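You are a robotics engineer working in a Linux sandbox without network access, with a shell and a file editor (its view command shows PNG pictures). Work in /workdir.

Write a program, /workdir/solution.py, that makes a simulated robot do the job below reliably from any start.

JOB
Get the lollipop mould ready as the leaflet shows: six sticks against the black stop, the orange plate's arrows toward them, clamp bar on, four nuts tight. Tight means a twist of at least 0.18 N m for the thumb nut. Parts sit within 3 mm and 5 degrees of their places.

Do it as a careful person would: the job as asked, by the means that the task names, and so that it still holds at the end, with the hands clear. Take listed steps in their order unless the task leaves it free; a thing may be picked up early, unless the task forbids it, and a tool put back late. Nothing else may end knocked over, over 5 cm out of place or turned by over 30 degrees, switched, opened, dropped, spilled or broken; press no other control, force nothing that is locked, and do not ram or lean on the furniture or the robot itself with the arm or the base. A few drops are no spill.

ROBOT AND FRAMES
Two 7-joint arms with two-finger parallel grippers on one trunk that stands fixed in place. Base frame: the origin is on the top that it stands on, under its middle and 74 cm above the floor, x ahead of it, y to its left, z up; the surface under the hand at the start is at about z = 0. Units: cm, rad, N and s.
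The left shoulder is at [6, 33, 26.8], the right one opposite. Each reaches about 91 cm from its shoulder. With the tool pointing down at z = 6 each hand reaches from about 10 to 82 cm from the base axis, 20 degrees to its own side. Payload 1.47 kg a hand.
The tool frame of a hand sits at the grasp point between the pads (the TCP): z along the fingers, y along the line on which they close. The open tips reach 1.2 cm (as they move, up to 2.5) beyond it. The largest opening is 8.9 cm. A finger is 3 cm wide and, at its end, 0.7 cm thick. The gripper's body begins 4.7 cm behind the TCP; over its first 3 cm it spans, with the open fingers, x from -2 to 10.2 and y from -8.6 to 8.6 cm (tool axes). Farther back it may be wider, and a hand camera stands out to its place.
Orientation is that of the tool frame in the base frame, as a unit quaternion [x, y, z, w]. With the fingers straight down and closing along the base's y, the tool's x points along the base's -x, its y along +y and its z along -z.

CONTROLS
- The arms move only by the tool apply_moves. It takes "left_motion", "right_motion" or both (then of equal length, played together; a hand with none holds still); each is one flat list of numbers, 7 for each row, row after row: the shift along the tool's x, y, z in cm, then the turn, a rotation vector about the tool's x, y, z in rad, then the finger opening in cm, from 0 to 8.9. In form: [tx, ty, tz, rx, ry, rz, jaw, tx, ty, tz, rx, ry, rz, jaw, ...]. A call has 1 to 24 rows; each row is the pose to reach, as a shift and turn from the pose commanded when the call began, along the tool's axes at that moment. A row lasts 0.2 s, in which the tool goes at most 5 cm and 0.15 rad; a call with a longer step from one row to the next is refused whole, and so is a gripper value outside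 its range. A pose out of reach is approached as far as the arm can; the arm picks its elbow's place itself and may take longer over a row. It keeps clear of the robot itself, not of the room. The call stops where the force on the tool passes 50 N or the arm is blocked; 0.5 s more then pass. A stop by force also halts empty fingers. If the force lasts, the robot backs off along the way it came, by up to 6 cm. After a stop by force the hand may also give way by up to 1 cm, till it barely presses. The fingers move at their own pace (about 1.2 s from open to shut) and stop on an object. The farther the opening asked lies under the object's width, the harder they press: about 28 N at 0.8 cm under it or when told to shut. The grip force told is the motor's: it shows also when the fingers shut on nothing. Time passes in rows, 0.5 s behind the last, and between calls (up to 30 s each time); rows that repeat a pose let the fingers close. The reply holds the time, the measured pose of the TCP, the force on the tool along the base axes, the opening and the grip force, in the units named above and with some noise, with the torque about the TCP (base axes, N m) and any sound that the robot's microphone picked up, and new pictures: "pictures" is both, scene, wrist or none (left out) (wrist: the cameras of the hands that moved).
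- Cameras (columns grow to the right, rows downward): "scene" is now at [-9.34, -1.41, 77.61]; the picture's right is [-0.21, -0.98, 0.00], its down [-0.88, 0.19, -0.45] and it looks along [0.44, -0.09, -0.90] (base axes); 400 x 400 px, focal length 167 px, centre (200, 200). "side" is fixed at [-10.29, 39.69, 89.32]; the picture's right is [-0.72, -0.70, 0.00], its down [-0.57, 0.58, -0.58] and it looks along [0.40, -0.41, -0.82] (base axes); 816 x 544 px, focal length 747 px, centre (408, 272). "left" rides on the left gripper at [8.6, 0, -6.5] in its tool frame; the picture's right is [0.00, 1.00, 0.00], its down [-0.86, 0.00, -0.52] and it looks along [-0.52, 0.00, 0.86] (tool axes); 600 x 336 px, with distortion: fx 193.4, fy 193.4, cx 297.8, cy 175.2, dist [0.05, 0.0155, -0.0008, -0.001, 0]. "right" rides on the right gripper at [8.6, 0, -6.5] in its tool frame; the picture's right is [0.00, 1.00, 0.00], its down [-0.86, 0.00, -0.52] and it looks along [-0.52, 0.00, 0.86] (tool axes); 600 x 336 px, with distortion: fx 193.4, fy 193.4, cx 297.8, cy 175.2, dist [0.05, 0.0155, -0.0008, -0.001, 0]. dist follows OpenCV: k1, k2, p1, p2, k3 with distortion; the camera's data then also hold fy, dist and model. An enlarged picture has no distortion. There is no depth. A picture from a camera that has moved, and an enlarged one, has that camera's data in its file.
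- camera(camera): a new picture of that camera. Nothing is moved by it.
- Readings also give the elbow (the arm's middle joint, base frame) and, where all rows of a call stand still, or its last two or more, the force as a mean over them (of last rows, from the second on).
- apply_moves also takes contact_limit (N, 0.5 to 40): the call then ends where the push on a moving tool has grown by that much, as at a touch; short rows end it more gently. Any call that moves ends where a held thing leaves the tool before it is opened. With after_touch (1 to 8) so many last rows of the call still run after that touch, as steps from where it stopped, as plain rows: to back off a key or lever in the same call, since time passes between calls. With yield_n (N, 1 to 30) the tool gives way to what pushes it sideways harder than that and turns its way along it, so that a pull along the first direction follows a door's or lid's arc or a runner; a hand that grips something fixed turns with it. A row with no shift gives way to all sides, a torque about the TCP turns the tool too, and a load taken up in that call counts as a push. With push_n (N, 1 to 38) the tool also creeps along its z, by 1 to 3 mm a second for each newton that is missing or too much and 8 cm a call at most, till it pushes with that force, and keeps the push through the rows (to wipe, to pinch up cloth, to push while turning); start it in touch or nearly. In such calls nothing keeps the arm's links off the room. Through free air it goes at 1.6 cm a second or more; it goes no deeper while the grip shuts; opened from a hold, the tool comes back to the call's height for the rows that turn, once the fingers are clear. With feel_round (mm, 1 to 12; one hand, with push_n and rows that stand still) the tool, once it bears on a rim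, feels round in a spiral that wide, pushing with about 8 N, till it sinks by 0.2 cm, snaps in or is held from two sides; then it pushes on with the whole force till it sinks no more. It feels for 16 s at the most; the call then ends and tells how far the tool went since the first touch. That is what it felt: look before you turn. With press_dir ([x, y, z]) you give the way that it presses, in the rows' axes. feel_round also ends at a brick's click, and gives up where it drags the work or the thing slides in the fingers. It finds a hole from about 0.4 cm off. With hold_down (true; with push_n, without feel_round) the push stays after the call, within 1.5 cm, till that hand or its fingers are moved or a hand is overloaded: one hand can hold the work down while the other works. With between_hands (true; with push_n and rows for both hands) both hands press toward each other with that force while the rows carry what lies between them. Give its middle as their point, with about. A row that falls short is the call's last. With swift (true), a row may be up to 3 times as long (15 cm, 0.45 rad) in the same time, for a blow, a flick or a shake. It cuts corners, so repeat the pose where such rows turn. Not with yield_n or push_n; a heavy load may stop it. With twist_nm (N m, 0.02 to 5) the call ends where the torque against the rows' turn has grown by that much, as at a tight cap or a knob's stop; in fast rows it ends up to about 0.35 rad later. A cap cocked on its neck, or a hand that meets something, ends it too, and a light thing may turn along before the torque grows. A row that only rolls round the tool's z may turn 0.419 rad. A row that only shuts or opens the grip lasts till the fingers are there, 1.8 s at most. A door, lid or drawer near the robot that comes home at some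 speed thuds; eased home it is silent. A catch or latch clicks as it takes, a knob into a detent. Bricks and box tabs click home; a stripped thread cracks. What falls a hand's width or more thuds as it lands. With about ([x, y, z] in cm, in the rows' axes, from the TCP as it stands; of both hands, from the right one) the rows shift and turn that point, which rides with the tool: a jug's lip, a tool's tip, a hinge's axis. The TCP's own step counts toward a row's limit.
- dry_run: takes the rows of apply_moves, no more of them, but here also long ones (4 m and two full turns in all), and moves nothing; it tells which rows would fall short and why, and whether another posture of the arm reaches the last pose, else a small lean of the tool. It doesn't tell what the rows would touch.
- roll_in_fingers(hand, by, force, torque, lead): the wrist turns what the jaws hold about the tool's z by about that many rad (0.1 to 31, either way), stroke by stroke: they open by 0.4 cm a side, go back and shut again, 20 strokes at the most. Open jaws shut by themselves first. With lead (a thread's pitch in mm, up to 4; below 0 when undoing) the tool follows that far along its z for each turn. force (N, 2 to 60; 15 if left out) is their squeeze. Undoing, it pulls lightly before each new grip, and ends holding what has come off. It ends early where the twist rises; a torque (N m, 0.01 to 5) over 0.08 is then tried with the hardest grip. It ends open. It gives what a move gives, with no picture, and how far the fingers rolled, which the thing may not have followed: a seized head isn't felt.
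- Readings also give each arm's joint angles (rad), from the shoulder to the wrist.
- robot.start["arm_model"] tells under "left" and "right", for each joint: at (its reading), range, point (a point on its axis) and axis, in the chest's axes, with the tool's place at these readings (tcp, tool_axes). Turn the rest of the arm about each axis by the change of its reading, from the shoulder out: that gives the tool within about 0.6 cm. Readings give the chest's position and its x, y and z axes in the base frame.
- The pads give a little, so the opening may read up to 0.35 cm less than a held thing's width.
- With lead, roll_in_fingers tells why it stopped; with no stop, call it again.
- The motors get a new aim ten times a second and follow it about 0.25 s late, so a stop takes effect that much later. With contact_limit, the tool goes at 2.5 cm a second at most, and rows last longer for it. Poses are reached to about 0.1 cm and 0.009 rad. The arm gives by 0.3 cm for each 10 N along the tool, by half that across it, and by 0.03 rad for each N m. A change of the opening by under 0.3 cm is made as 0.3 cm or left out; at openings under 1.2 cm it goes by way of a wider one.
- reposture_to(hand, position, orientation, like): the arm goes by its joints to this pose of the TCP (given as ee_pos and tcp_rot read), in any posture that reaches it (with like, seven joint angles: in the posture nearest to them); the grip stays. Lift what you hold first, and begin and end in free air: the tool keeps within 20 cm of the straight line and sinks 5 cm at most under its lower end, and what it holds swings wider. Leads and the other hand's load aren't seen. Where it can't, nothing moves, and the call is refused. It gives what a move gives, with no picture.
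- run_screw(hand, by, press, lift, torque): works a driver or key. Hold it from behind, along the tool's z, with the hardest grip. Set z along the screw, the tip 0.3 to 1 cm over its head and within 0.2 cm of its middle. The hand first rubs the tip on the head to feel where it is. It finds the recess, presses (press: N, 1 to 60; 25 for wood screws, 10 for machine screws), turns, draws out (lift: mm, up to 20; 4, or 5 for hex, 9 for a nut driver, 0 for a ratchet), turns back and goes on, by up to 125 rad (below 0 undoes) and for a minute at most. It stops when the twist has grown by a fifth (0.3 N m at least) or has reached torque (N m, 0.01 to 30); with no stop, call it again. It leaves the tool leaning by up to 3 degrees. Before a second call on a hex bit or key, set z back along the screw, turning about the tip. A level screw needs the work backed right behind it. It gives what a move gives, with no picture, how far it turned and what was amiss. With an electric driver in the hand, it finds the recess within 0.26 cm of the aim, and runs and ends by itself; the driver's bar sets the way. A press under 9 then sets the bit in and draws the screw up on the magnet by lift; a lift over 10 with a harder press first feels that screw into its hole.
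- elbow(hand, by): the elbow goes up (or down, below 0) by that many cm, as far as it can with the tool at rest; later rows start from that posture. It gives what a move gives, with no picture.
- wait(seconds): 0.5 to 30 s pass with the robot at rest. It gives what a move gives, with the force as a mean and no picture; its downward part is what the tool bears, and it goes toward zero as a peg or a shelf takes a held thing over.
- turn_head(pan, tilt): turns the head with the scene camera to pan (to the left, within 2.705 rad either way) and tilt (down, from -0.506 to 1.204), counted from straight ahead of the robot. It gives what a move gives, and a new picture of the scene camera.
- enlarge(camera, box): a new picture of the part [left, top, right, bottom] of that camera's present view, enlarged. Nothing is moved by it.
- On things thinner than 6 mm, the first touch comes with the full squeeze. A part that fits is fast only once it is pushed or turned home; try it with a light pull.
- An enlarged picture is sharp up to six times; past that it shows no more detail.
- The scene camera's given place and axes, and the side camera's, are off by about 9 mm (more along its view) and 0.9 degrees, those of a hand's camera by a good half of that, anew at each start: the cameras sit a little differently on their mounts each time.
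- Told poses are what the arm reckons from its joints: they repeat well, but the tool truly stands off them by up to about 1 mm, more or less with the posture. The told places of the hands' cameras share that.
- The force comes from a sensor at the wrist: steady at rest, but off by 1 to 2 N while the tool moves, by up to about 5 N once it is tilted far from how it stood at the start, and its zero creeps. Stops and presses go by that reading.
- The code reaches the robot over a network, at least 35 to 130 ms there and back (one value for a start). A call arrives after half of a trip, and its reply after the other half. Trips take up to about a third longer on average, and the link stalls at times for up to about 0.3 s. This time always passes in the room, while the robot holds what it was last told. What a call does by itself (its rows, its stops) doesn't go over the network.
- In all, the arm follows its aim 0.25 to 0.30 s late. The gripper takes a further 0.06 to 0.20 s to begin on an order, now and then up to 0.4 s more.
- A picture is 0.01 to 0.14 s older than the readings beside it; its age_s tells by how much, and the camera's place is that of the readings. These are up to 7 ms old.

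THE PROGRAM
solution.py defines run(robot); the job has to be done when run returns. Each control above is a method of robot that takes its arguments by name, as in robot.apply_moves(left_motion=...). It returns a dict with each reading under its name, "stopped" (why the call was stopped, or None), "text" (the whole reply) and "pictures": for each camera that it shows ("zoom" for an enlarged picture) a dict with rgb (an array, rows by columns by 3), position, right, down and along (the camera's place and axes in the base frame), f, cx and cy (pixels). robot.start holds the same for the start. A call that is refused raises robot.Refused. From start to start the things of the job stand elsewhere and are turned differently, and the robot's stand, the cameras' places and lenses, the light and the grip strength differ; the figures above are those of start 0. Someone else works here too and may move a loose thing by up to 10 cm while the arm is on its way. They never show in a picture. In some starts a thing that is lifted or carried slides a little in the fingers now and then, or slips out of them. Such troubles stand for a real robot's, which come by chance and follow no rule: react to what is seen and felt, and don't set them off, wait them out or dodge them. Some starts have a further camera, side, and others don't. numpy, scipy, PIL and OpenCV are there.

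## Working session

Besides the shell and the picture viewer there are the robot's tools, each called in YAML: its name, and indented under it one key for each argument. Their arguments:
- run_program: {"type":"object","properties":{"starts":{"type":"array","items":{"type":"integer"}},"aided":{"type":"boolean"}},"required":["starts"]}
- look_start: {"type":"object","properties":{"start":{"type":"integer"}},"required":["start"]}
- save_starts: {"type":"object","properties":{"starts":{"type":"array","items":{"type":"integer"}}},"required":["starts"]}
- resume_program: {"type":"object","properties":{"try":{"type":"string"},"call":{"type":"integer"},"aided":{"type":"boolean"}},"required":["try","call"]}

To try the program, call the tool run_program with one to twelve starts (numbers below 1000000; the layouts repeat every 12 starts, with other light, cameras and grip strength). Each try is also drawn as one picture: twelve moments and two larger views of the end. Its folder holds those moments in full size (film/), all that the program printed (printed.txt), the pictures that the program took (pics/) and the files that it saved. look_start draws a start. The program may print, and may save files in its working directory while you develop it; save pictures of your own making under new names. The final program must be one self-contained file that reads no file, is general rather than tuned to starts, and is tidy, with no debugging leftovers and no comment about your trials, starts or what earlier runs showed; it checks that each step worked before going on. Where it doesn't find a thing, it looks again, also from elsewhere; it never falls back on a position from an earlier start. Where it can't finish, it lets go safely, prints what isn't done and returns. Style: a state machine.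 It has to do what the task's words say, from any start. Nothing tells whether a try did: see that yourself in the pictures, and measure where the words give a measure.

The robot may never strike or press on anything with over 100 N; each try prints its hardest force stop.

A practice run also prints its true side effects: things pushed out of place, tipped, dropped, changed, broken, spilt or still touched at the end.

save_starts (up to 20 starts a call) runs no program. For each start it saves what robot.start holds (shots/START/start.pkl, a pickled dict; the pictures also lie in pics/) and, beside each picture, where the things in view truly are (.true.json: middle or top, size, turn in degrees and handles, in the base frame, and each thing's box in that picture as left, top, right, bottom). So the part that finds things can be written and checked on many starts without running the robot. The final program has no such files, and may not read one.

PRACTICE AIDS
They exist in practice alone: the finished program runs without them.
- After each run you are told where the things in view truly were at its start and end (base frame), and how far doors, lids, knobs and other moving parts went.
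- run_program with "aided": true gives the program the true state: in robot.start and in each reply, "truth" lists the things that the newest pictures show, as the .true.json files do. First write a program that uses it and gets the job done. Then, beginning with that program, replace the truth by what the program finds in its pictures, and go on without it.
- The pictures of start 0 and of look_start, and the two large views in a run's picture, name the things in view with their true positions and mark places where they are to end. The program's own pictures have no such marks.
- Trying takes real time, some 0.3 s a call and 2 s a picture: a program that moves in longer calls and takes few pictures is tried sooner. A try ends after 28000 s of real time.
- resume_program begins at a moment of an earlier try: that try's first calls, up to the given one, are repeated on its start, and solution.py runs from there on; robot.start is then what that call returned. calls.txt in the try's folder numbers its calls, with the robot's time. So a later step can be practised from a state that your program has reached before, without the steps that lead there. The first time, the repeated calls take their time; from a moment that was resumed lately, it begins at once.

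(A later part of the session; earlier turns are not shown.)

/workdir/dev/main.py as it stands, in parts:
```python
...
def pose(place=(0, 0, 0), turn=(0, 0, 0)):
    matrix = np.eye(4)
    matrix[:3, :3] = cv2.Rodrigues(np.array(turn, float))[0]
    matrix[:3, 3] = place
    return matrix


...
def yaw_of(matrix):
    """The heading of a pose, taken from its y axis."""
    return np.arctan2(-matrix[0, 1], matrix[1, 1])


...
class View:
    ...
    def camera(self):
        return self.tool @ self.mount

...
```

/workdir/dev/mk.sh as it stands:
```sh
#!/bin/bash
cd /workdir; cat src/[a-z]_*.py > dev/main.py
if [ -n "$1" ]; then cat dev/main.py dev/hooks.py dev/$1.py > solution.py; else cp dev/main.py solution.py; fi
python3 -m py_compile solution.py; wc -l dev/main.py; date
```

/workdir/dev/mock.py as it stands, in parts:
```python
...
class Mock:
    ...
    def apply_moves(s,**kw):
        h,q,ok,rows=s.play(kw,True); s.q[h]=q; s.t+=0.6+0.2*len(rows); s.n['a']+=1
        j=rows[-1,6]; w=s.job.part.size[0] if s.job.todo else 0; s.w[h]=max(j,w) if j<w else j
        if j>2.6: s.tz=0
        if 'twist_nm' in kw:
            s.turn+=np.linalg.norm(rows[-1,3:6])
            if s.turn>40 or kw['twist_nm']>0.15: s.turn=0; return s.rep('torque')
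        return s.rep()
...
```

resume_program:
  try: "017_start28"
  call: 423
  aided: true

```text
start 28: the program ran to its end; ended at 668 s after 141 calls; force stops 0; side effects: lp nut3 is still touched; picture: runs/019_start28/film.png
truly, at the start (base frame, cm): lollipop mould base middle [19.2, -13.4, 2.0], turned -92.0 degrees; lollipop stick middle [33.6, 25.3, 1.9], turned -79.0 degrees; lollipop stick middle [34.3, 21.8, 1.9], turned -79.0 degrees; lollipop stick middle [35.0, 18.2, 1.9], turned -79.0 degrees; lollipop stick middle [35.7, 14.7, 1.9], turned -79.0 degrees; lollipop stick middle [36.3, 11.2, 1.9], turned -79.0 degrees; lollipop stick middle [37.0, 7.6, 1.9], turned -79.0 degrees; mould top plate middle [30.7, -51.8, 1.9], turned -102.0 degrees; clamp bar middle [22.9, -50.2, 1.8], turned -102.0 degrees; thumb nut middle [17.9, 25.0, 0.8], turned -103.0 degrees; thumb nut middle [14.8, 12.9, 0.8], turned -93.0 degrees; thumb nut middle [20.2, 14.3, 0.8], turned -62.0 degrees; thumb nut middle [36.0, -6.7, 0.8], turned -59.0 degrees; stick rest middle [35.3, 16.4, 1.1], turned -79.0 degrees; mould leaflet middle [55.5, -14.9, 13.3], turned -88.0 degrees; cocoa butter tub middle [63.5, 18.5, 4.8], turned -90.0 degrees
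truly, at the end (base frame, cm): lollipop mould base middle [20.6, -12.2, 2.0], turned -82.0 degrees; lollipop stick middle [18.3, -2.5, 2.0], turned -82.0 degrees; lollipop stick middle [21.0, -22.3, 2.0], turned -82.0 degrees; lollipop stick middle [18.7, -6.4, 2.0], turned -82.0 degrees; lollipop stick middle [19.3, -10.4, 2.0], turned -81.0 degrees; lollipop stick middle [20.0, -14.3, 2.0], turned -82.0 degrees; lollipop stick middle [20.4, -18.3, 2.0], turned -82.0 degrees; mould top plate middle [24.4, -11.7, 2.5], turned -82.0 degrees; clamp bar middle [16.6, -12.7, 2.6], turned 98.0 degrees; thumb nut middle [17.9, 25.0, 0.8], turned -103.0 degrees; thumb nut middle [14.8, 12.9, 0.8], turned -93.0 degrees; thumb nut middle [20.2, 14.3, 0.8], turned -62.0 degrees; thumb nut middle [22.4, 1.3, 3.7], turned -76.0 degrees; stick rest middle [35.3, 16.7, 1.1], turned -79.0 degrees; plate rest middle [26.8, -51.0, 0.7], turned -102.0 degrees; milk powder tub middle [63.5, -67.0, 4.8], turned -90.0 degrees
hand yaw/nut yaw/torque/width
64/-72/-0.04/2.53 62/-73/0.03/2.53 60/-75/0.13/2.53 57/-76/0.08/2.53 55/-78/0.06/2.53 52/-80/0.12/2.53 50/-81/0.15/2.53 48/-82/0.17/2.55 46/-83/0.14/2.55 44/-83/0.16/2.55 41/-83/0.16/2.60 39/-84/0.05/2.60 37/-84/0.11/2.60 34/-84/0.05/2.60 32/-84/0.07/2.60 30/-84/0.03/2.55 27/-84/-0.04/2.55 25/-84/-0.08/2.55 23/-84/0.02/2.53 21/-84/0.13/2.53 18/-84/0.12/2.53 16/-85/0.14/2.55 14/-85/0.10/2.55 11/-85/0.10/2.55 9/-85/0.13/2.60 7/-86/0.09/2.60 4/-86/0.14/2.60 2/-86/0.09/2.60 -0/-86/0.03/2.60 -3/-86/0.03/2.55 -5/-86/-0.04/2.55
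back -3/-85/-0.05/2.55 -0/-85/-0.14/2.60 2/-85/-0.11/2.60 4/-84/-0.07/2.60 6/-84/-0.02/2.60 9/-84/0.01/2.60 11/-84/0.00/2.60 13/-84/0.01/2.55 16/-84/0.05/2.55 18/-84/-0.02/2.53 20/-84/0.01/2.53 23/-83/0.01/2.53 25/-82/-0.01/2.53 27/-80/-0.08/2.53 29/-78/-0.09/2.53 32/-76/-0.01/2.53
```

```bash
cd /workdir/dev; cat > t_x.py <<'E'
def run(robot):
    def nut():
        T=[t for t in robot.camera(camera='left')['truth'] if 'nut' in t['name']]
        t=min(T,key=lambda t:np.hypot(t['centre'][0]-22.4,t['centre'][1]-1.3)); return t['yaw']
    def show(r):
        T=pose(r['left_ee_pos'],Rotation.from_quat(r['left_tcp_rot']).as_rotvec())
        return f"hand {np.degrees(yaw_of(T)):.0f} nut {nut():.0f} T {r['left_wrist_torque'][2]:.2f} w {r['left_grip_width']:.2f} g {r['left_grip_force']} t {r['time']} | {r['text'].split('head pan')[-1].partition(chr(10))[2][:330]}"
    robot.apply_moves(left_motion=[0,0,0,0,0,0,3.5])
    robot.apply_moves(left_motion=sum([[0,0,0,0,0,-0.4*k,3.5] for k in range(1,7)],[]))
    for tq in (0.2,0.25,0.35,0.5):
        print(tq,show(robot.roll_in_fingers(hand='left',by=2,force=60,torque=tq,lead=1)))
E
./mk.sh t_x
```

```text
1616 dev/main.py
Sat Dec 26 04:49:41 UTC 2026
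```

resume_program:
  try: "017_start28"
  call: 423
  aided: true

```text
start 28: the program ran to its end; ended at 631 s after 10 calls; force stops 0; side effects: none; picture: runs/020_start28/film.png
truly, at the start (base frame, cm): lollipop mould base middle [19.2, -13.4, 2.0], turned -92.0 degrees; lollipop stick middle [33.6, 25.3, 1.9], turned -79.0 degrees; lollipop stick middle [34.3, 21.8, 1.9], turned -79.0 degrees; lollipop stick middle [35.0, 18.2, 1.9], turned -79.0 degrees; lollipop stick middle [35.7, 14.7, 1.9], turned -79.0 degrees; lollipop stick middle [36.3, 11.2, 1.9], turned -79.0 degrees; lollipop stick middle [37.0, 7.6, 1.9], turned -79.0 degrees; mould top plate middle [30.7, -51.8, 1.9], turned -102.0 degrees; clamp bar middle [22.9, -50.2, 1.8], turned -102.0 degrees; thumb nut middle [17.9, 25.0, 0.8], turned -103.0 degrees; thumb nut middle [14.8, 12.9, 0.8], turned -93.0 degrees; thumb nut middle [20.2, 14.3, 0.8], turned -62.0 degrees; thumb nut middle [36.0, -6.7, 0.8], turned -59.0 degrees; stick rest middle [35.3, 16.4, 1.1], turned -79.0 degrees; mould leaflet middle [55.5, -14.9, 13.3], turned -88.0 degrees; cocoa butter tub middle [63.5, 18.5, 4.8], turned -90.0 degrees
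truly, at the end (base frame, cm): lollipop mould base middle [20.6, -12.2, 2.0], turned -82.0 degrees; lollipop stick middle [18.3, -2.4, 2.0], turned -82.0 degrees; lollipop stick middle [21.0, -22.3, 2.0], turned -82.0 degrees; lollipop stick middle [18.7, -6.4, 2.0], turned -82.0 degrees; lollipop stick middle [19.3, -10.4, 2.0], turned -81.0 degrees; lollipop stick middle [20.0, -14.3, 2.0], turned -82.0 degrees; lollipop stick middle [20.4, -18.3, 2.0], turned -82.0 degrees; mould top plate middle [24.4, -11.7, 2.5], turned -82.0 degrees; clamp bar middle [16.6, -12.7, 2.6], turned 98.0 degrees; thumb nut middle [17.9, 25.0, 0.8], turned -103.0 degrees; thumb nut middle [14.8, 12.9, 0.8], turned -93.0 degrees; thumb nut middle [20.2, 14.3, 0.8], turned -62.0 degrees; thumb nut middle [22.4, 1.3, 3.7], turned -86.0 degrees; stick rest middle [35.3, 16.7, 1.1], turned -79.0 degrees; plate rest middle [26.8, -51.0, 0.7], turned -102.0 degrees; milk powder tub middle [63.5, -67.0, 4.8], turned -90.0 degrees
0.2 hand 178 nut -77 T 0.00 w 3.91 g 0.1 t 588.3 | fingers rolled: 0.367
strokes: 2
stopped: the twist at the wrist rose to the torque asked for
0.25 hand 172 nut -83 T 0.00 w 3.84 g 0.0 t 601.8 | fingers rolled: 0.017
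strokes: 2
stopped: the twist at the wrist rose to the torque asked for
0.35 hand 57 nut -85 T 0.00 w 3.89 g 0.1 t 612.0 | fingers rolled: 2.007
strokes: 2
0.5 hand 3 nut -86 T 0.00 w 3.89 g 0.0 t 630.4 | fingers rolled: 2.007
strokes: 3
```

```bash
cd /workdir && wc -l src/*.py && cat src/f_driver.py && cat dev/mk.sh
```

```text
   99 src/a_geometry.py
  100 src/b_kinematics.py
  345 src/c_vision.py
  160 src/d_parts.py
  291 src/e_arm.py
   99 src/f_driver.py
  522 src/g_job.py
 1616 total

# ------------------------------------------------------------------------------------ screwing

NUT_SEAT = 3.0          # Height of a tight nut's underside.
TIGHT = 0.21            # N m; the job asks for 0.18.
NUT_GRIP = next(NUT.grips())


class Driver:
    """Turns a nut about its stud with strokes of the hand that all start at the same yaw."""

    def __init__(self, arm, foot, first, sweep):
        self.arm, self.foot, self.first, self.sweep = arm, foot.copy(), first, sweep
        self.turned = 0.0
        self.idle_twist = 0.0

    @staticmethod
    def sweeps(arm, foot):
        """Stretches (first yaw, angle, first posture) through which the hand can turn there."""
        step = np.pi / 18
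        yaws = -np.arange(0, 2 * np.pi, step)
        q, scores = arm.postures([flat((*foot[:2], NUT_SEAT), yaw) @ NUT_GRIP for yaw in yaws])
        for swing in range(len(SWINGS)):
            jump = np.abs(np.roll(q[:, swing], -1, 0) - q[:, swing]).max(1)
            good = scores[:, swing] > 0.2
            onward = np.tile(good & np.roll(good, -1) & (jump < 0.45), 2)
            for start in np.flatnonzero((onward & ~np.roll(onward, 1))[:len(yaws)]):
                steps = min(np.argmin(onward[start:]), 28)
                if steps >= 2:
                    yield yaws[start], steps * step, q[start, swing]

    def tool_at(self, turned):
        return flat(self.foot, self.first - turned) @ NUT_GRIP

    def twist(self):
        """The torque with which the nut resists."""
        return self.arm.torque[2] - self.idle_twist

    def angle(self):
        """How far the hand is into its stroke."""
        middle = self.sweep / 2
        return middle + wrap(yaw_of(self.tool_at(middle)) - yaw_of(self.arm.tool))

    def roll(self, angle, step, sink=0.0, **options):
        """Turns the hand clockwise about its own axis."""
        count = int(abs(angle) / step) + 1
        rows = [(0, 0, share * sink, 0, 0, share * angle, self.arm.jaw)
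                for share in np.arange(1, count + 1) / count]
        return self.arm.send(np.ravel(rows).tolist(), **options)

    def regrip(self):
        """Opens, goes back to the start of the stroke and shuts on the nut again."""
        arm, start = self.arm, self.tool_at(0)
        arm.fingers(NUT.size[0] + 1.0)
        if self.angle() > 0.05:
            self.roll(-self.angle(), 0.4)
        if gap(arm.aim, start) > 0.05 or angle_between(arm.aim, start) > 0.02:
            arm.move(start)
        self.idle_twist = arm.torque[2]
        arm.fingers(NUT.size[0] - 0.9)
        if abs(arm.width - NUT.size[0]) > 0.3:
            raise Trouble("the fingers did not find the nut on its stud")

    def stroke(self, angle, step, torque):
        """Turns the held nut on; tells whether it resisted with that torque."""
        if self.angle() > self.sweep - 0.15:
            self.regrip()
        before = self.angle()
        angle = min(angle, self.sweep - before)
        lead = THREAD_PITCH / (2 * np.pi) * (self.foot[2] > NUT_SEAT)
        stopped = self.roll(angle, step, lead * angle, twist_nm=max(0.02, torque - self.twist()))
        if stopped and "torque" not in stopped:
            raise Trouble("the hand was stopped while turning")
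        self.turned += self.angle() - before
        self.foot[2] -= lead * (self.angle() - before)
        return bool(stopped)

    def take_hold(self):
        arm = self.arm
        arm.move(raised(self.tool_at(0), 4), raised(self.tool_at(0), 1.6))
        if arm.feel(self.tool_at(0), 5, step=0.3):
            raise Trouble("the fingers met something on the way down")
        while not arm.in_reach([self.tool_at(turned) for turned in np.linspace(0, self.sweep, 16)]):
            self.sweep *= 0.8
            if self.sweep < 0.25:
                raise Trouble("the hand has no room to turn it")
        self.regrip()

    def run_down(self):
        while not self.stroke(self.sweep, 0.4, 0.1):
            if self.turned > 9 * 2 * np.pi:
                raise Trouble("it does not take its thread")

    def tighten(self):
        """Turns the nut till it resists with the torque asked for, and then with some more."""
        if not any(self.stroke(0.5, 0.05, TIGHT) for _ in range(8)):
            raise Trouble("it does not get tight")
        any(self.stroke(0.5, 0.05, TIGHT + 0.06) for _ in range(2))
        self.arm.fingers(NUT.size[0] + 1.0)
#!/bin/bash
cd /workdir; cat src/[a-z]_*.py > dev/main.py
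if [ -n "$1" ]; then cat dev/main.py dev/hooks.py dev/$1.py > solution.py; else cp dev/main.py solution.py; fi
python3 -m py_compile solution.py; wc -l dev/main.py; date
```

```bash
cd /workdir && cat src/g_job.py | head -420
```

```text
# ----------------------------------------------------------------------------------------- job

# Places (x, y toward the hand's own side, yaw) from which a hand looks over the table.
STATIONS = [(30, 14, 0.3), (30, 42, 0.5), (24, -4, 0), (32, 24, 1.5), (30, -4, -1.4), (32, 50, 1.4)]
# Views of the mould (y on it, yaw, lean, distance) that tell where a camera sits on its hand.
CALIBRATION_VIEWS = [(0, 0, 0.3, 24), (-7, 0.9, 0, 20), (7, 1.8, 0, 20), (0, 2.8, 0.25, 20)]
# Circles on which a part that rests on its studs is moved round till its holes find them.
WIGGLES = (0.08, 0.15, 0.22, 0.3, 0.4, 0.15)
# How far a stud has to stand from an arm's base and from the mast for a hand to turn its nut.
BASE_ROOM, MAST_ROOM = 14.0, 10.5
# A finger's outer side: how far out from its pad, and how far back from its tip.
FINGER_PROFILE = [(0, 0), (0.35, 0), (0.7, 0), (1.1, 1.0), (2.0, 2.6), (3.0, 2.6)]
TRIES = 7               # For each step.


class Step:
    """One part to put on: where it belongs on the mould, and where it is let go."""

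    def __init__(self, name, part, place, yaw=0.0):
        self.name, self.part, self.seat = name, part, flat(place, yaw)
        self.failures = 0


class Job:
    """A state machine: each state is a method that returns the next state."""

    def __init__(self, robot):
        self.robot = robot
        self.left, self.right = Arm(robot, "left"), Arm(robot, "right")
        self.left.other, self.right.other = self.right, self.left
        self.arm = self.left
        self.todo = [Step(f"stick {n}", STICK, (STOP_FACE + 5, y, 2.0), np.pi / 2)
                     for n, y in enumerate(SLOTS, 1)]
        self.todo += [Step(PLATE.name, PLATE, (3.9, 0, 2.0)), Step(BAR.name, BAR, (-3.9, 0, 2.3))]
        self.todo += [Step(f"nut {n}", NUT, (x, y, STUD_TOP - 0.3))
                      for n, (x, y) in enumerate(STUDS, 1)]
        self.done = []
        self.mould = None       # Its pose.
        self.home = None        # Where it stood before it was slid to make room.
        self.slides = 0
        self.assembly = MOULD   # Its shape, with all that has been put on.
        self.known = []         # Poses of loose parts of the kind that is needed now.
        self.loose = None       # The one of them that is being fetched.
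        self.astray = []        # The pose of a part that has missed its place.
        self.missed = []        # Poses of the tool at which it did not get a part.
        self.grip = None        # The tool's pose in that part's frame.
        self.holding = False
        self.askew = False      # Whether the part has turned or slid in the fingers.
        self.on_stud = False    # Whether it is a nut that has been left on its stud.
        self.target = None      # Where the part is to go, in the base frame.

    def run(self):
        state = self.prepare
        while state:
            try:
                state = state()
            except (Trouble, self.robot.Refused) as trouble:
                if not self.todo or state == self.give_up:
                    break
                print(f"{self.step.name}: {trouble}")
                self.step.failures += 1
                state = self.recover if self.step.failures < TRIES else self.give_up
        print("Not done: " + ", ".join(step.name for step in self.todo) if self.todo
              else "The mould is ready.")

    @property
    def step(self):
        return self.todo[0]

    @property
    def part(self):
        return self.step.part

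    def seat(self):
        seat = level(self.mould @ self.step.seat)
        return raised(seat, self.step.seat[2, 3] - seat[2, 3])

    # States

    def prepare(self):
        """Clears the view with both arms and finds the mould."""
        for arm in (self.right, self.left) if self.right.tool[1, 3] < -25 else (self.left, self.right):
            arm.park()
        self.find_mould()
        self.take_turn(self.arm)
        return self.make_room

    def make_room(self):
        """Slides the mould a little if a stud stands too near to the robot for a hand."""
        if self.slides >= 3 or self.room_round(self.mould) > 0.3:
            return self.find
        if self.home is None or gap(self.home, self.mould) > 5:
            self.home = self.mould
        self.slides += 1
        goal = self.roomier_place()
        if self.room_round(goal) < self.room_round(self.mould) + 0.3:
            return self.find
        arm, grip = max(((arm, grip) for arm in (self.arm, self.arm.other) for grip in MOULD.grips()),
                        key=lambda way: min(0.5, *way[0].rate([self.mould @ way[1], goal @ way[1]])[1]))
        self.take_turn(arm)
        arm.fingers(BLOCK_WIDTH + 1.2)
        arm.travel(raised(self.mould @ grip, 8), [self.mould @ grip, goal @ grip])
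        self.track_mould()
        arm.move(raised(self.mould @ grip, 8), raised(self.mould @ grip, 4))
        if arm.feel(self.mould @ grip, 5, step=0.3):
            raise Trouble("the fingers met something on the way down to the mould")
        arm.fingers(BLOCK_WIDTH - 0.9)
        arm.feel(goal @ grip, 30, step=0.15)
        self.mould = level(arm.tool @ inverse(grip))
        arm.fingers(BLOCK_WIDTH + 1.2)
        arm.rise(CRUISE_HEIGHT)
        self.track_mould()
        return self.make_room

    def find(self):
        """Finds a loose part for this step and settles the hand and the grip for it."""
        hands = [self.right, self.left] if isinstance(self.part, Strip) else [self.left, self.right]
        wanted = sum(step.part is self.part for step in self.todo) if self.part is NUT else 1
        for arm in hands[::-1] if self.step.failures % 4 == 3 else hands:
            if not self.known:
                self.take_turn(arm)
                self.known = self.survey(self.part, wanted + 9 * (self.step.failures >= 3))
        if not self.known:
            raise Trouble("no such part is in sight")
        arm, self.grip, index, turn = self.choose_grip(hands)
        self.loose = spun(self.known.pop(index), turn)
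        self.take_turn(arm)
        return self.approach

    def approach(self):
        """Goes above the part and looks at it closely."""
        arm, part = self.arm, self.part
        pick = self.loose @ self.grip
        arm.fingers(part.size[0] + part.room + 2 * (part is BAR))
        self.missed.append(pick)
        arm.travel(raised(pick, CRUISE_HEIGHT - pick[2, 3]), [pick])
        if not arm.in_reach(arm.straight([pick], 1.0)):
            raise Trouble(f"the {arm.side} hand cannot get down to it")
        views = arm.look_twice(part.corners(self.loose, 1.5))
        fit = best_fit(part, self.loose, part.spread(1.0, 0.4), part.spread(1.3, 1.5, 0.2), views,
                       floor=-part.bottom)
        if fit.support < 0.6 or part is PLATE and angle_between(
                PLATE.by_arrows(fit.place, views), fit.place) > 1:
            raise Trouble("it is not where it was seen")
        self.missed.pop()
        above_table = fit.place[2, 3] + part.bottom
        self.loose = raised(fit.place, -above_table * (above_table < 0.25))
        return self.pick

    def pick(self):
        """Takes the part, where the fingers have room, and lifts it."""
        arm, part = self.arm, self.part
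        grips = np.array([shifted(self.grip, (0, y, 0)) for y in part.shifts])
        self.grip = grips[np.argmin(self.hindrance(self.loose @ grips) + 0.1 * np.abs(part.shifts))]
        pick = self.loose @ self.grip
        pick = raised(pick, self.overlap(pick))
        self.missed.append(pick)
        clear = max(CARRY_HEIGHT - pick[2, 3], part.top - part.tip_height + 1.5)
        arm.move(raised(pick, clear + 1.5), raised(pick, clear), jaw=part.size[0] + part.room)
        if arm.feel(pick, 5, step=0.3):
            if arm.tool[2, 3] > pick[2, 3] + 0.45:
                raise Trouble("the fingers met something on the way down")
            arm.move(raised(arm.aim, 0.1))
        arm.fingers(max(0, part.size[0] - 0.9))
        if not self.has_hold():
            raise Trouble("the fingers did not get hold of it")
        x, _, z = apply(inverse(self.loose @ self.grip), arm.tool[:3, 3])
        self.grip = self.grip @ pose((x, 0, z))
        if arm.feel(raised(arm.aim, 1.5), 7, step=0.5):
            self.check_hold()
            raise Trouble("it does not come up with the fingers")
        self.holding, self.missed = True, self.missed[:-1]
        width, length = part.size
        arm.load = [(*apply(inverse(self.grip), (0, y, 0)), width / 2)
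                    for y in np.linspace(-1, 1, 5) * (length - width) / 2]
        arm.rise(CARRY_HEIGHT)
        self.check_hold()
        if isinstance(part, Strip):
            self.measure_grip()
        return self.carry

    def carry(self):
        """Brings the part over its place, and measures that place."""
        arm, part = self.arm, self.part
        arm.rise(CARRY_HEIGHT)
        seats = [spun(self.seat(), turn) for turn in part.turns]
        q, scores = arm.rate([seat @ self.grip for seat in seats])
        turn = part.turns[np.argmax(np.minimum(scores, 0.6) - 0.04 * np.abs(q[:, 6] - arm.q[6]))]
        put = spun(self.seat(), turn) @ self.grip
        aside = self.mould[:3, 0] * 7 * (part is PLATE)
        arm.travel(shifted(put, aside + (0, 0, max(CARRY_HEIGHT - put[2, 3], 3))), [put])
        self.measure_grip()
        before = self.mould
        self.track_mould()
        self.target = spun(self.seat(), turn)
        if gap(before, self.mould) > 2:
            return self.carry
        return self.lay if part is STICK else self.lower

    def lay(self):
        """Lays a stick in its grooves and slides it against the stop.

        Fingers that hold it off its middle may come down on the comb; it then sinks in by itself.
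        """
        arm, away = self.arm, self.mould[:3, 0]
        offset = away @ (self.target @ self.grip - self.target)[:3, 3]
        spare = np.clip(0.25 - offset / 2, 0.15, 0.45) + 0.3 * (self.step.failures % 2)
        put = shifted(self.target, spare * away) @ self.grip
        on_comb = self.overlap(put) > 0.75
        if on_comb:
            put = shifted(put, (0.15 - spare) * away)
        arm.move(raised(put, arm.aim[2, 3] - put[2, 3]), raised(put, 1.3))
        arm.feel(raised(put, -0.3), 3, step=0.2)
        height = arm.tool[2, 3] - put[2, 3]
        self.check_hold()
        if height > (1.1 if on_comb else 0.65):
            raise Trouble(f"it came to rest {10 * height:.0f} mm too high")
        if not on_comb:
            arm.move(raised(arm.aim, 0.08))
            arm.feel(shifted(arm.aim, -(spare + 0.55) * away), 2, step=0.06)
            if height > 0.3:
                arm.feel(raised(arm.aim, -height), 3)
        self.let_go()
        arm.rise(CRUISE_HEIGHT)
        return self.inspect

    def lower(self):
        """Lowers a part with holes onto its studs."""
        arm, part = self.arm, self.part
        put = self.target @ self.grip
        arm.move(raised(put, arm.aim[2, 3] - put[2, 3]),
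                 raised(put, STUD_TOP + 0.6 - self.target[2, 3]))
        arm.feel(raised(put, -0.3), 3, step=0.12 if part is NUT else 0.2)
        allowed = 0.15 if part is NUT else 0.6
        for radius in WIGGLES:
            if arm.tool[2, 3] - put[2, 3] > allowed and self.has_hold():
                arm.wiggle(radius, 4)
        height = arm.tool[2, 3] - put[2, 3]
        self.check_hold()
        if height > (allowed if part is NUT else 0.9):
            raise Trouble(f"it came to rest {10 * height:.0f} mm too high")
        self.let_go()
        self.on_stud = part is NUT
        arm.rise(CRUISE_HEIGHT)
        return self.screw if part is NUT else self.inspect

    def screw(self):
        """Turns the nut down its stud and tightens it."""
        arm, first, sweep, posture = self.choose_sweep()
        self.take_turn(arm)
        start = flat(self.seat()[:3, 3], first) @ NUT_GRIP
        arm.fingers(NUT.size[0] + NUT.room)
        arm.travel(raised(start, CRUISE_HEIGHT - start[2, 3]), [start], posture)
        self.target[2, 3], self.on_stud = self.seat()[2, 3], False
        driver = Driver(arm, self.check_place()[:3, 3], first, sweep)
        self.on_stud = True
        driver.take_hold()
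        driver.run_down()
        driver.tighten()
        arm.rise(CRUISE_HEIGHT)
        self.target[:3, 3] = *driver.foot[:2], NUT_SEAT
        return self.inspect

    def inspect(self):
        self.check_place()
        return self.next_step

    def next_step(self):
        step = self.todo.pop(0)
        self.done.append(step)
        self.on_stud = False
        self.assembly = self.assembly.joined(
            step.part, raised(step.seat, self.target[2, 3] - step.seat[2, 3]))
        if not self.todo:
            return self.finish
        if self.part is not step.part:
            self.known, self.missed = [], []
        if isinstance(step.part, Strip):
            self.track_mould()
        return self.make_room

    def recover(self):
        """Starts the step again from wherever the trouble has left it."""
        if self.holding and self.has_hold():
            return self.put_back if self.askew else self.carry
        self.let_go()
        self.arm.rise(CRUISE_HEIGHT)
        if self.on_stud:
            return self.screw
        self.known, self.astray = self.astray, []
        return self.make_room if self.mould is not None else self.prepare

    def put_back(self):
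        """Sets down what is held where it came from."""
        arm, pick = self.arm, self.loose @ self.grip
        above = raised(pick, max(arm.aim[2, 3], CARRY_HEIGHT) - pick[2, 3])
        if gap(arm.aim, above) > 1:
            arm.rise(CRUISE_HEIGHT)
            arm.travel(raised(pick, CRUISE_HEIGHT - pick[2, 3]), [pick])
        arm.feel(raised(pick, -0.3), 4, step=0.3)
        self.let_go()
        return self.recover

    def give_up(self):
        if self.holding and self.has_hold():
            self.put_back()
        self.let_go()
        return self.finish

    def finish(self):
        self.arm.park()

    # Hands

    def take_turn(self, arm):
        """Makes this the working arm."""
        if arm is not self.arm:
            self.arm.park()
            self.arm = arm
        arm.mould = self.mould
        if not arm.calibrated:
            self.calibrate()

    def has_hold(self):
        return abs(self.arm.width - self.part.size[0]) < 0.3 and self.arm.jaw < self.part.size[0]

    def check_hold(self):
        if not self.has_hold():
            raise Trouble("it slipped out of the fingers")

    def let_go(self):
        self.arm.fingers(max(self.arm.jaw, self.part.size[0] + (0.55 if self.part is BAR else 0.9)))
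        self.holding, self.askew, self.arm.load = False, False, []

    def overlap(self, tools, spare=0.0):
        """How far the open fingers would reach into the table or the mould at these poses."""
        width = self.part.size[0]
        points = np.array([(x, side * ((width + self.part.room) / 2 + y), fingertip(width) - back, 1)
                           for x in np.linspace(-1.5, 1.5, 9) for side in (-1, 1)
                           for y, back in FINGER_PROFILE])
        points = (points @ np.swapaxes(tools, -1, -2))[..., :3]
        ground = self.assembly.height_at(apply(inverse(self.mould), points), spare)
        return np.maximum(0, ground + 0.08 - points[..., 2]).max(-1)

    def hindrance(self, tools):
        """A toll for picks with little room for the fingers, and for such as have failed before."""
        toll = 0.25 * sum(np.minimum(self.overlap(tools, spare), 1) for spare in (0.1, 0.45))
        for missed in self.missed:
            toll += 0.3 * ((np.linalg.norm((tools - missed)[:, :2, 3], axis=1) < 1)
                           & (tools[:, :3, 0] @ missed[:3, 0] > 0.9))
        return toll

    def choose_grip(self, hands):
        """The arm, grip, known part and turn of it with which both pick and put are easiest.

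        A part that lies on the mould goes first, and one that was missed before goes last.
        """
        part, options = self.part, []
        ways = list(product(range(len(self.known)), part.turns))
        places = np.array([spun(self.known[index], turn) for index, turn in ways])
        order = -2.0 * MOULD.covers(self.mould, places[:, :3, 3], 0.5)
        for missed in self.missed:
            order += 0.3 * (np.linalg.norm((places - missed)[:, :2, 3], axis=1) < 1.5)
        for arm, grip in product(hands, part.grips()):
            costs = order + 0.3 * abs(lean_of(grip)) + 0.25 * (arm is not hands[0])
            if options and max(option[0] for option in options) > 0.33 - costs.min():
                continue
            put = arm.rate([spun(self.seat(), turn) @ grip for turn in part.turns])[1].max()
            q, picks = arm.rate(places @ grip)
            scores = np.minimum(picks, min(put, 0.4)) + 0.02 * picks - 0.015 * np.abs(q[:, 6])
            scores -= costs + self.hindrance(places @ grip)
            options += [(score, arm, grip, *way) for score, pick, way in zip(scores, picks, ways)
                        if min(pick, put) > 0.05]
        if not options:
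            raise Trouble("no hand can take it to its place")
        return max(options, key=lambda option: option[0])[1:]

    def choose_sweep(self):
        """The arm, and its stretch of yaws, with which this nut is turned down soonest."""
        self.arm.other.mould = self.mould
        options = [(arm, *sweep) for arm in (self.arm, self.arm.other)
                   for sweep in Driver.sweeps(arm, self.seat()[:3, 3])]
        if not options:
            raise Trouble("no hand has room to turn it")
        return min(options, key=lambda option: 2.6 / option[2] + (option[0] is not self.arm))

    def room_round(self, mould):
        """How much more room the studs leave than the hands need."""
        studs = apply(mould, np.c_[STUDS, np.zeros(4)])[:, :2]
        return min(np.linalg.norm(studs - place[:2], axis=1).min() - room for place, room in (
            (self.left.chain.shoulder, BASE_ROOM), (self.right.chain.shoulder, BASE_ROOM),
            (np.zeros(2), MAST_ROOM)))

    def roomier_place(self):
        """The nearest place on bare table, within 4 cm of its home, with room round the studs."""
        middle = self.mould[:3, 3]
        self.arm.fingers(WIDE_OPEN)
        self.hover()
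        view = self.arm.look(MOULD.corners(self.mould, 8))
        rgb, _, points = view.plan(middle[:2] - 24, middle[:2] + 24, 0, 4)
        taken = (colours(rgb)["any"] > 0.5) & view.shows(points, [MOULD.hull(self.mould, 1)])
        things = points[cv2.erode(taken.astype(np.uint8), np.ones((3, 3))) > 0]
        moves = [(x, y, turn) for x in np.arange(-4, 4.1, 0.5) for y in np.arange(-4, 4.1, 0.5)
                 for turn in np.arange(-0.24, 0.25, 0.06) if np.hypot(x, y) <= 4]
        places = [spun(shifted(self.home, (x, y, 0)), turn) for x, y, turn in moves]
        merits = [min(self.room_round(place), 1.5) - 0.1 * np.linalg.norm([x, y, 10 * turn])
                  for place, (x, y, turn) in zip(places, moves)]
        return next((places[index] for index in np.argsort(merits)[::-1]
                     if not MOULD.covers(places[index], things, 0.8).any()), self.mould)

    # Eyes

    def hover(self):
        """Takes the camera high over the mould."""
        arm, middle, yaw = self.arm, self.mould[:3, 3], yaw_of(self.mould)
        arm.travel(arm.first_good([arm.camera_at(middle, 30, yaw + turn, 0.4)
                                   for turn in (0, 0.5, -0.5, 1, -1)]))

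    def overviews(self, first):
        """Pairs of wide pictures: of the mould if something has gone wrong, then of the table."""
```

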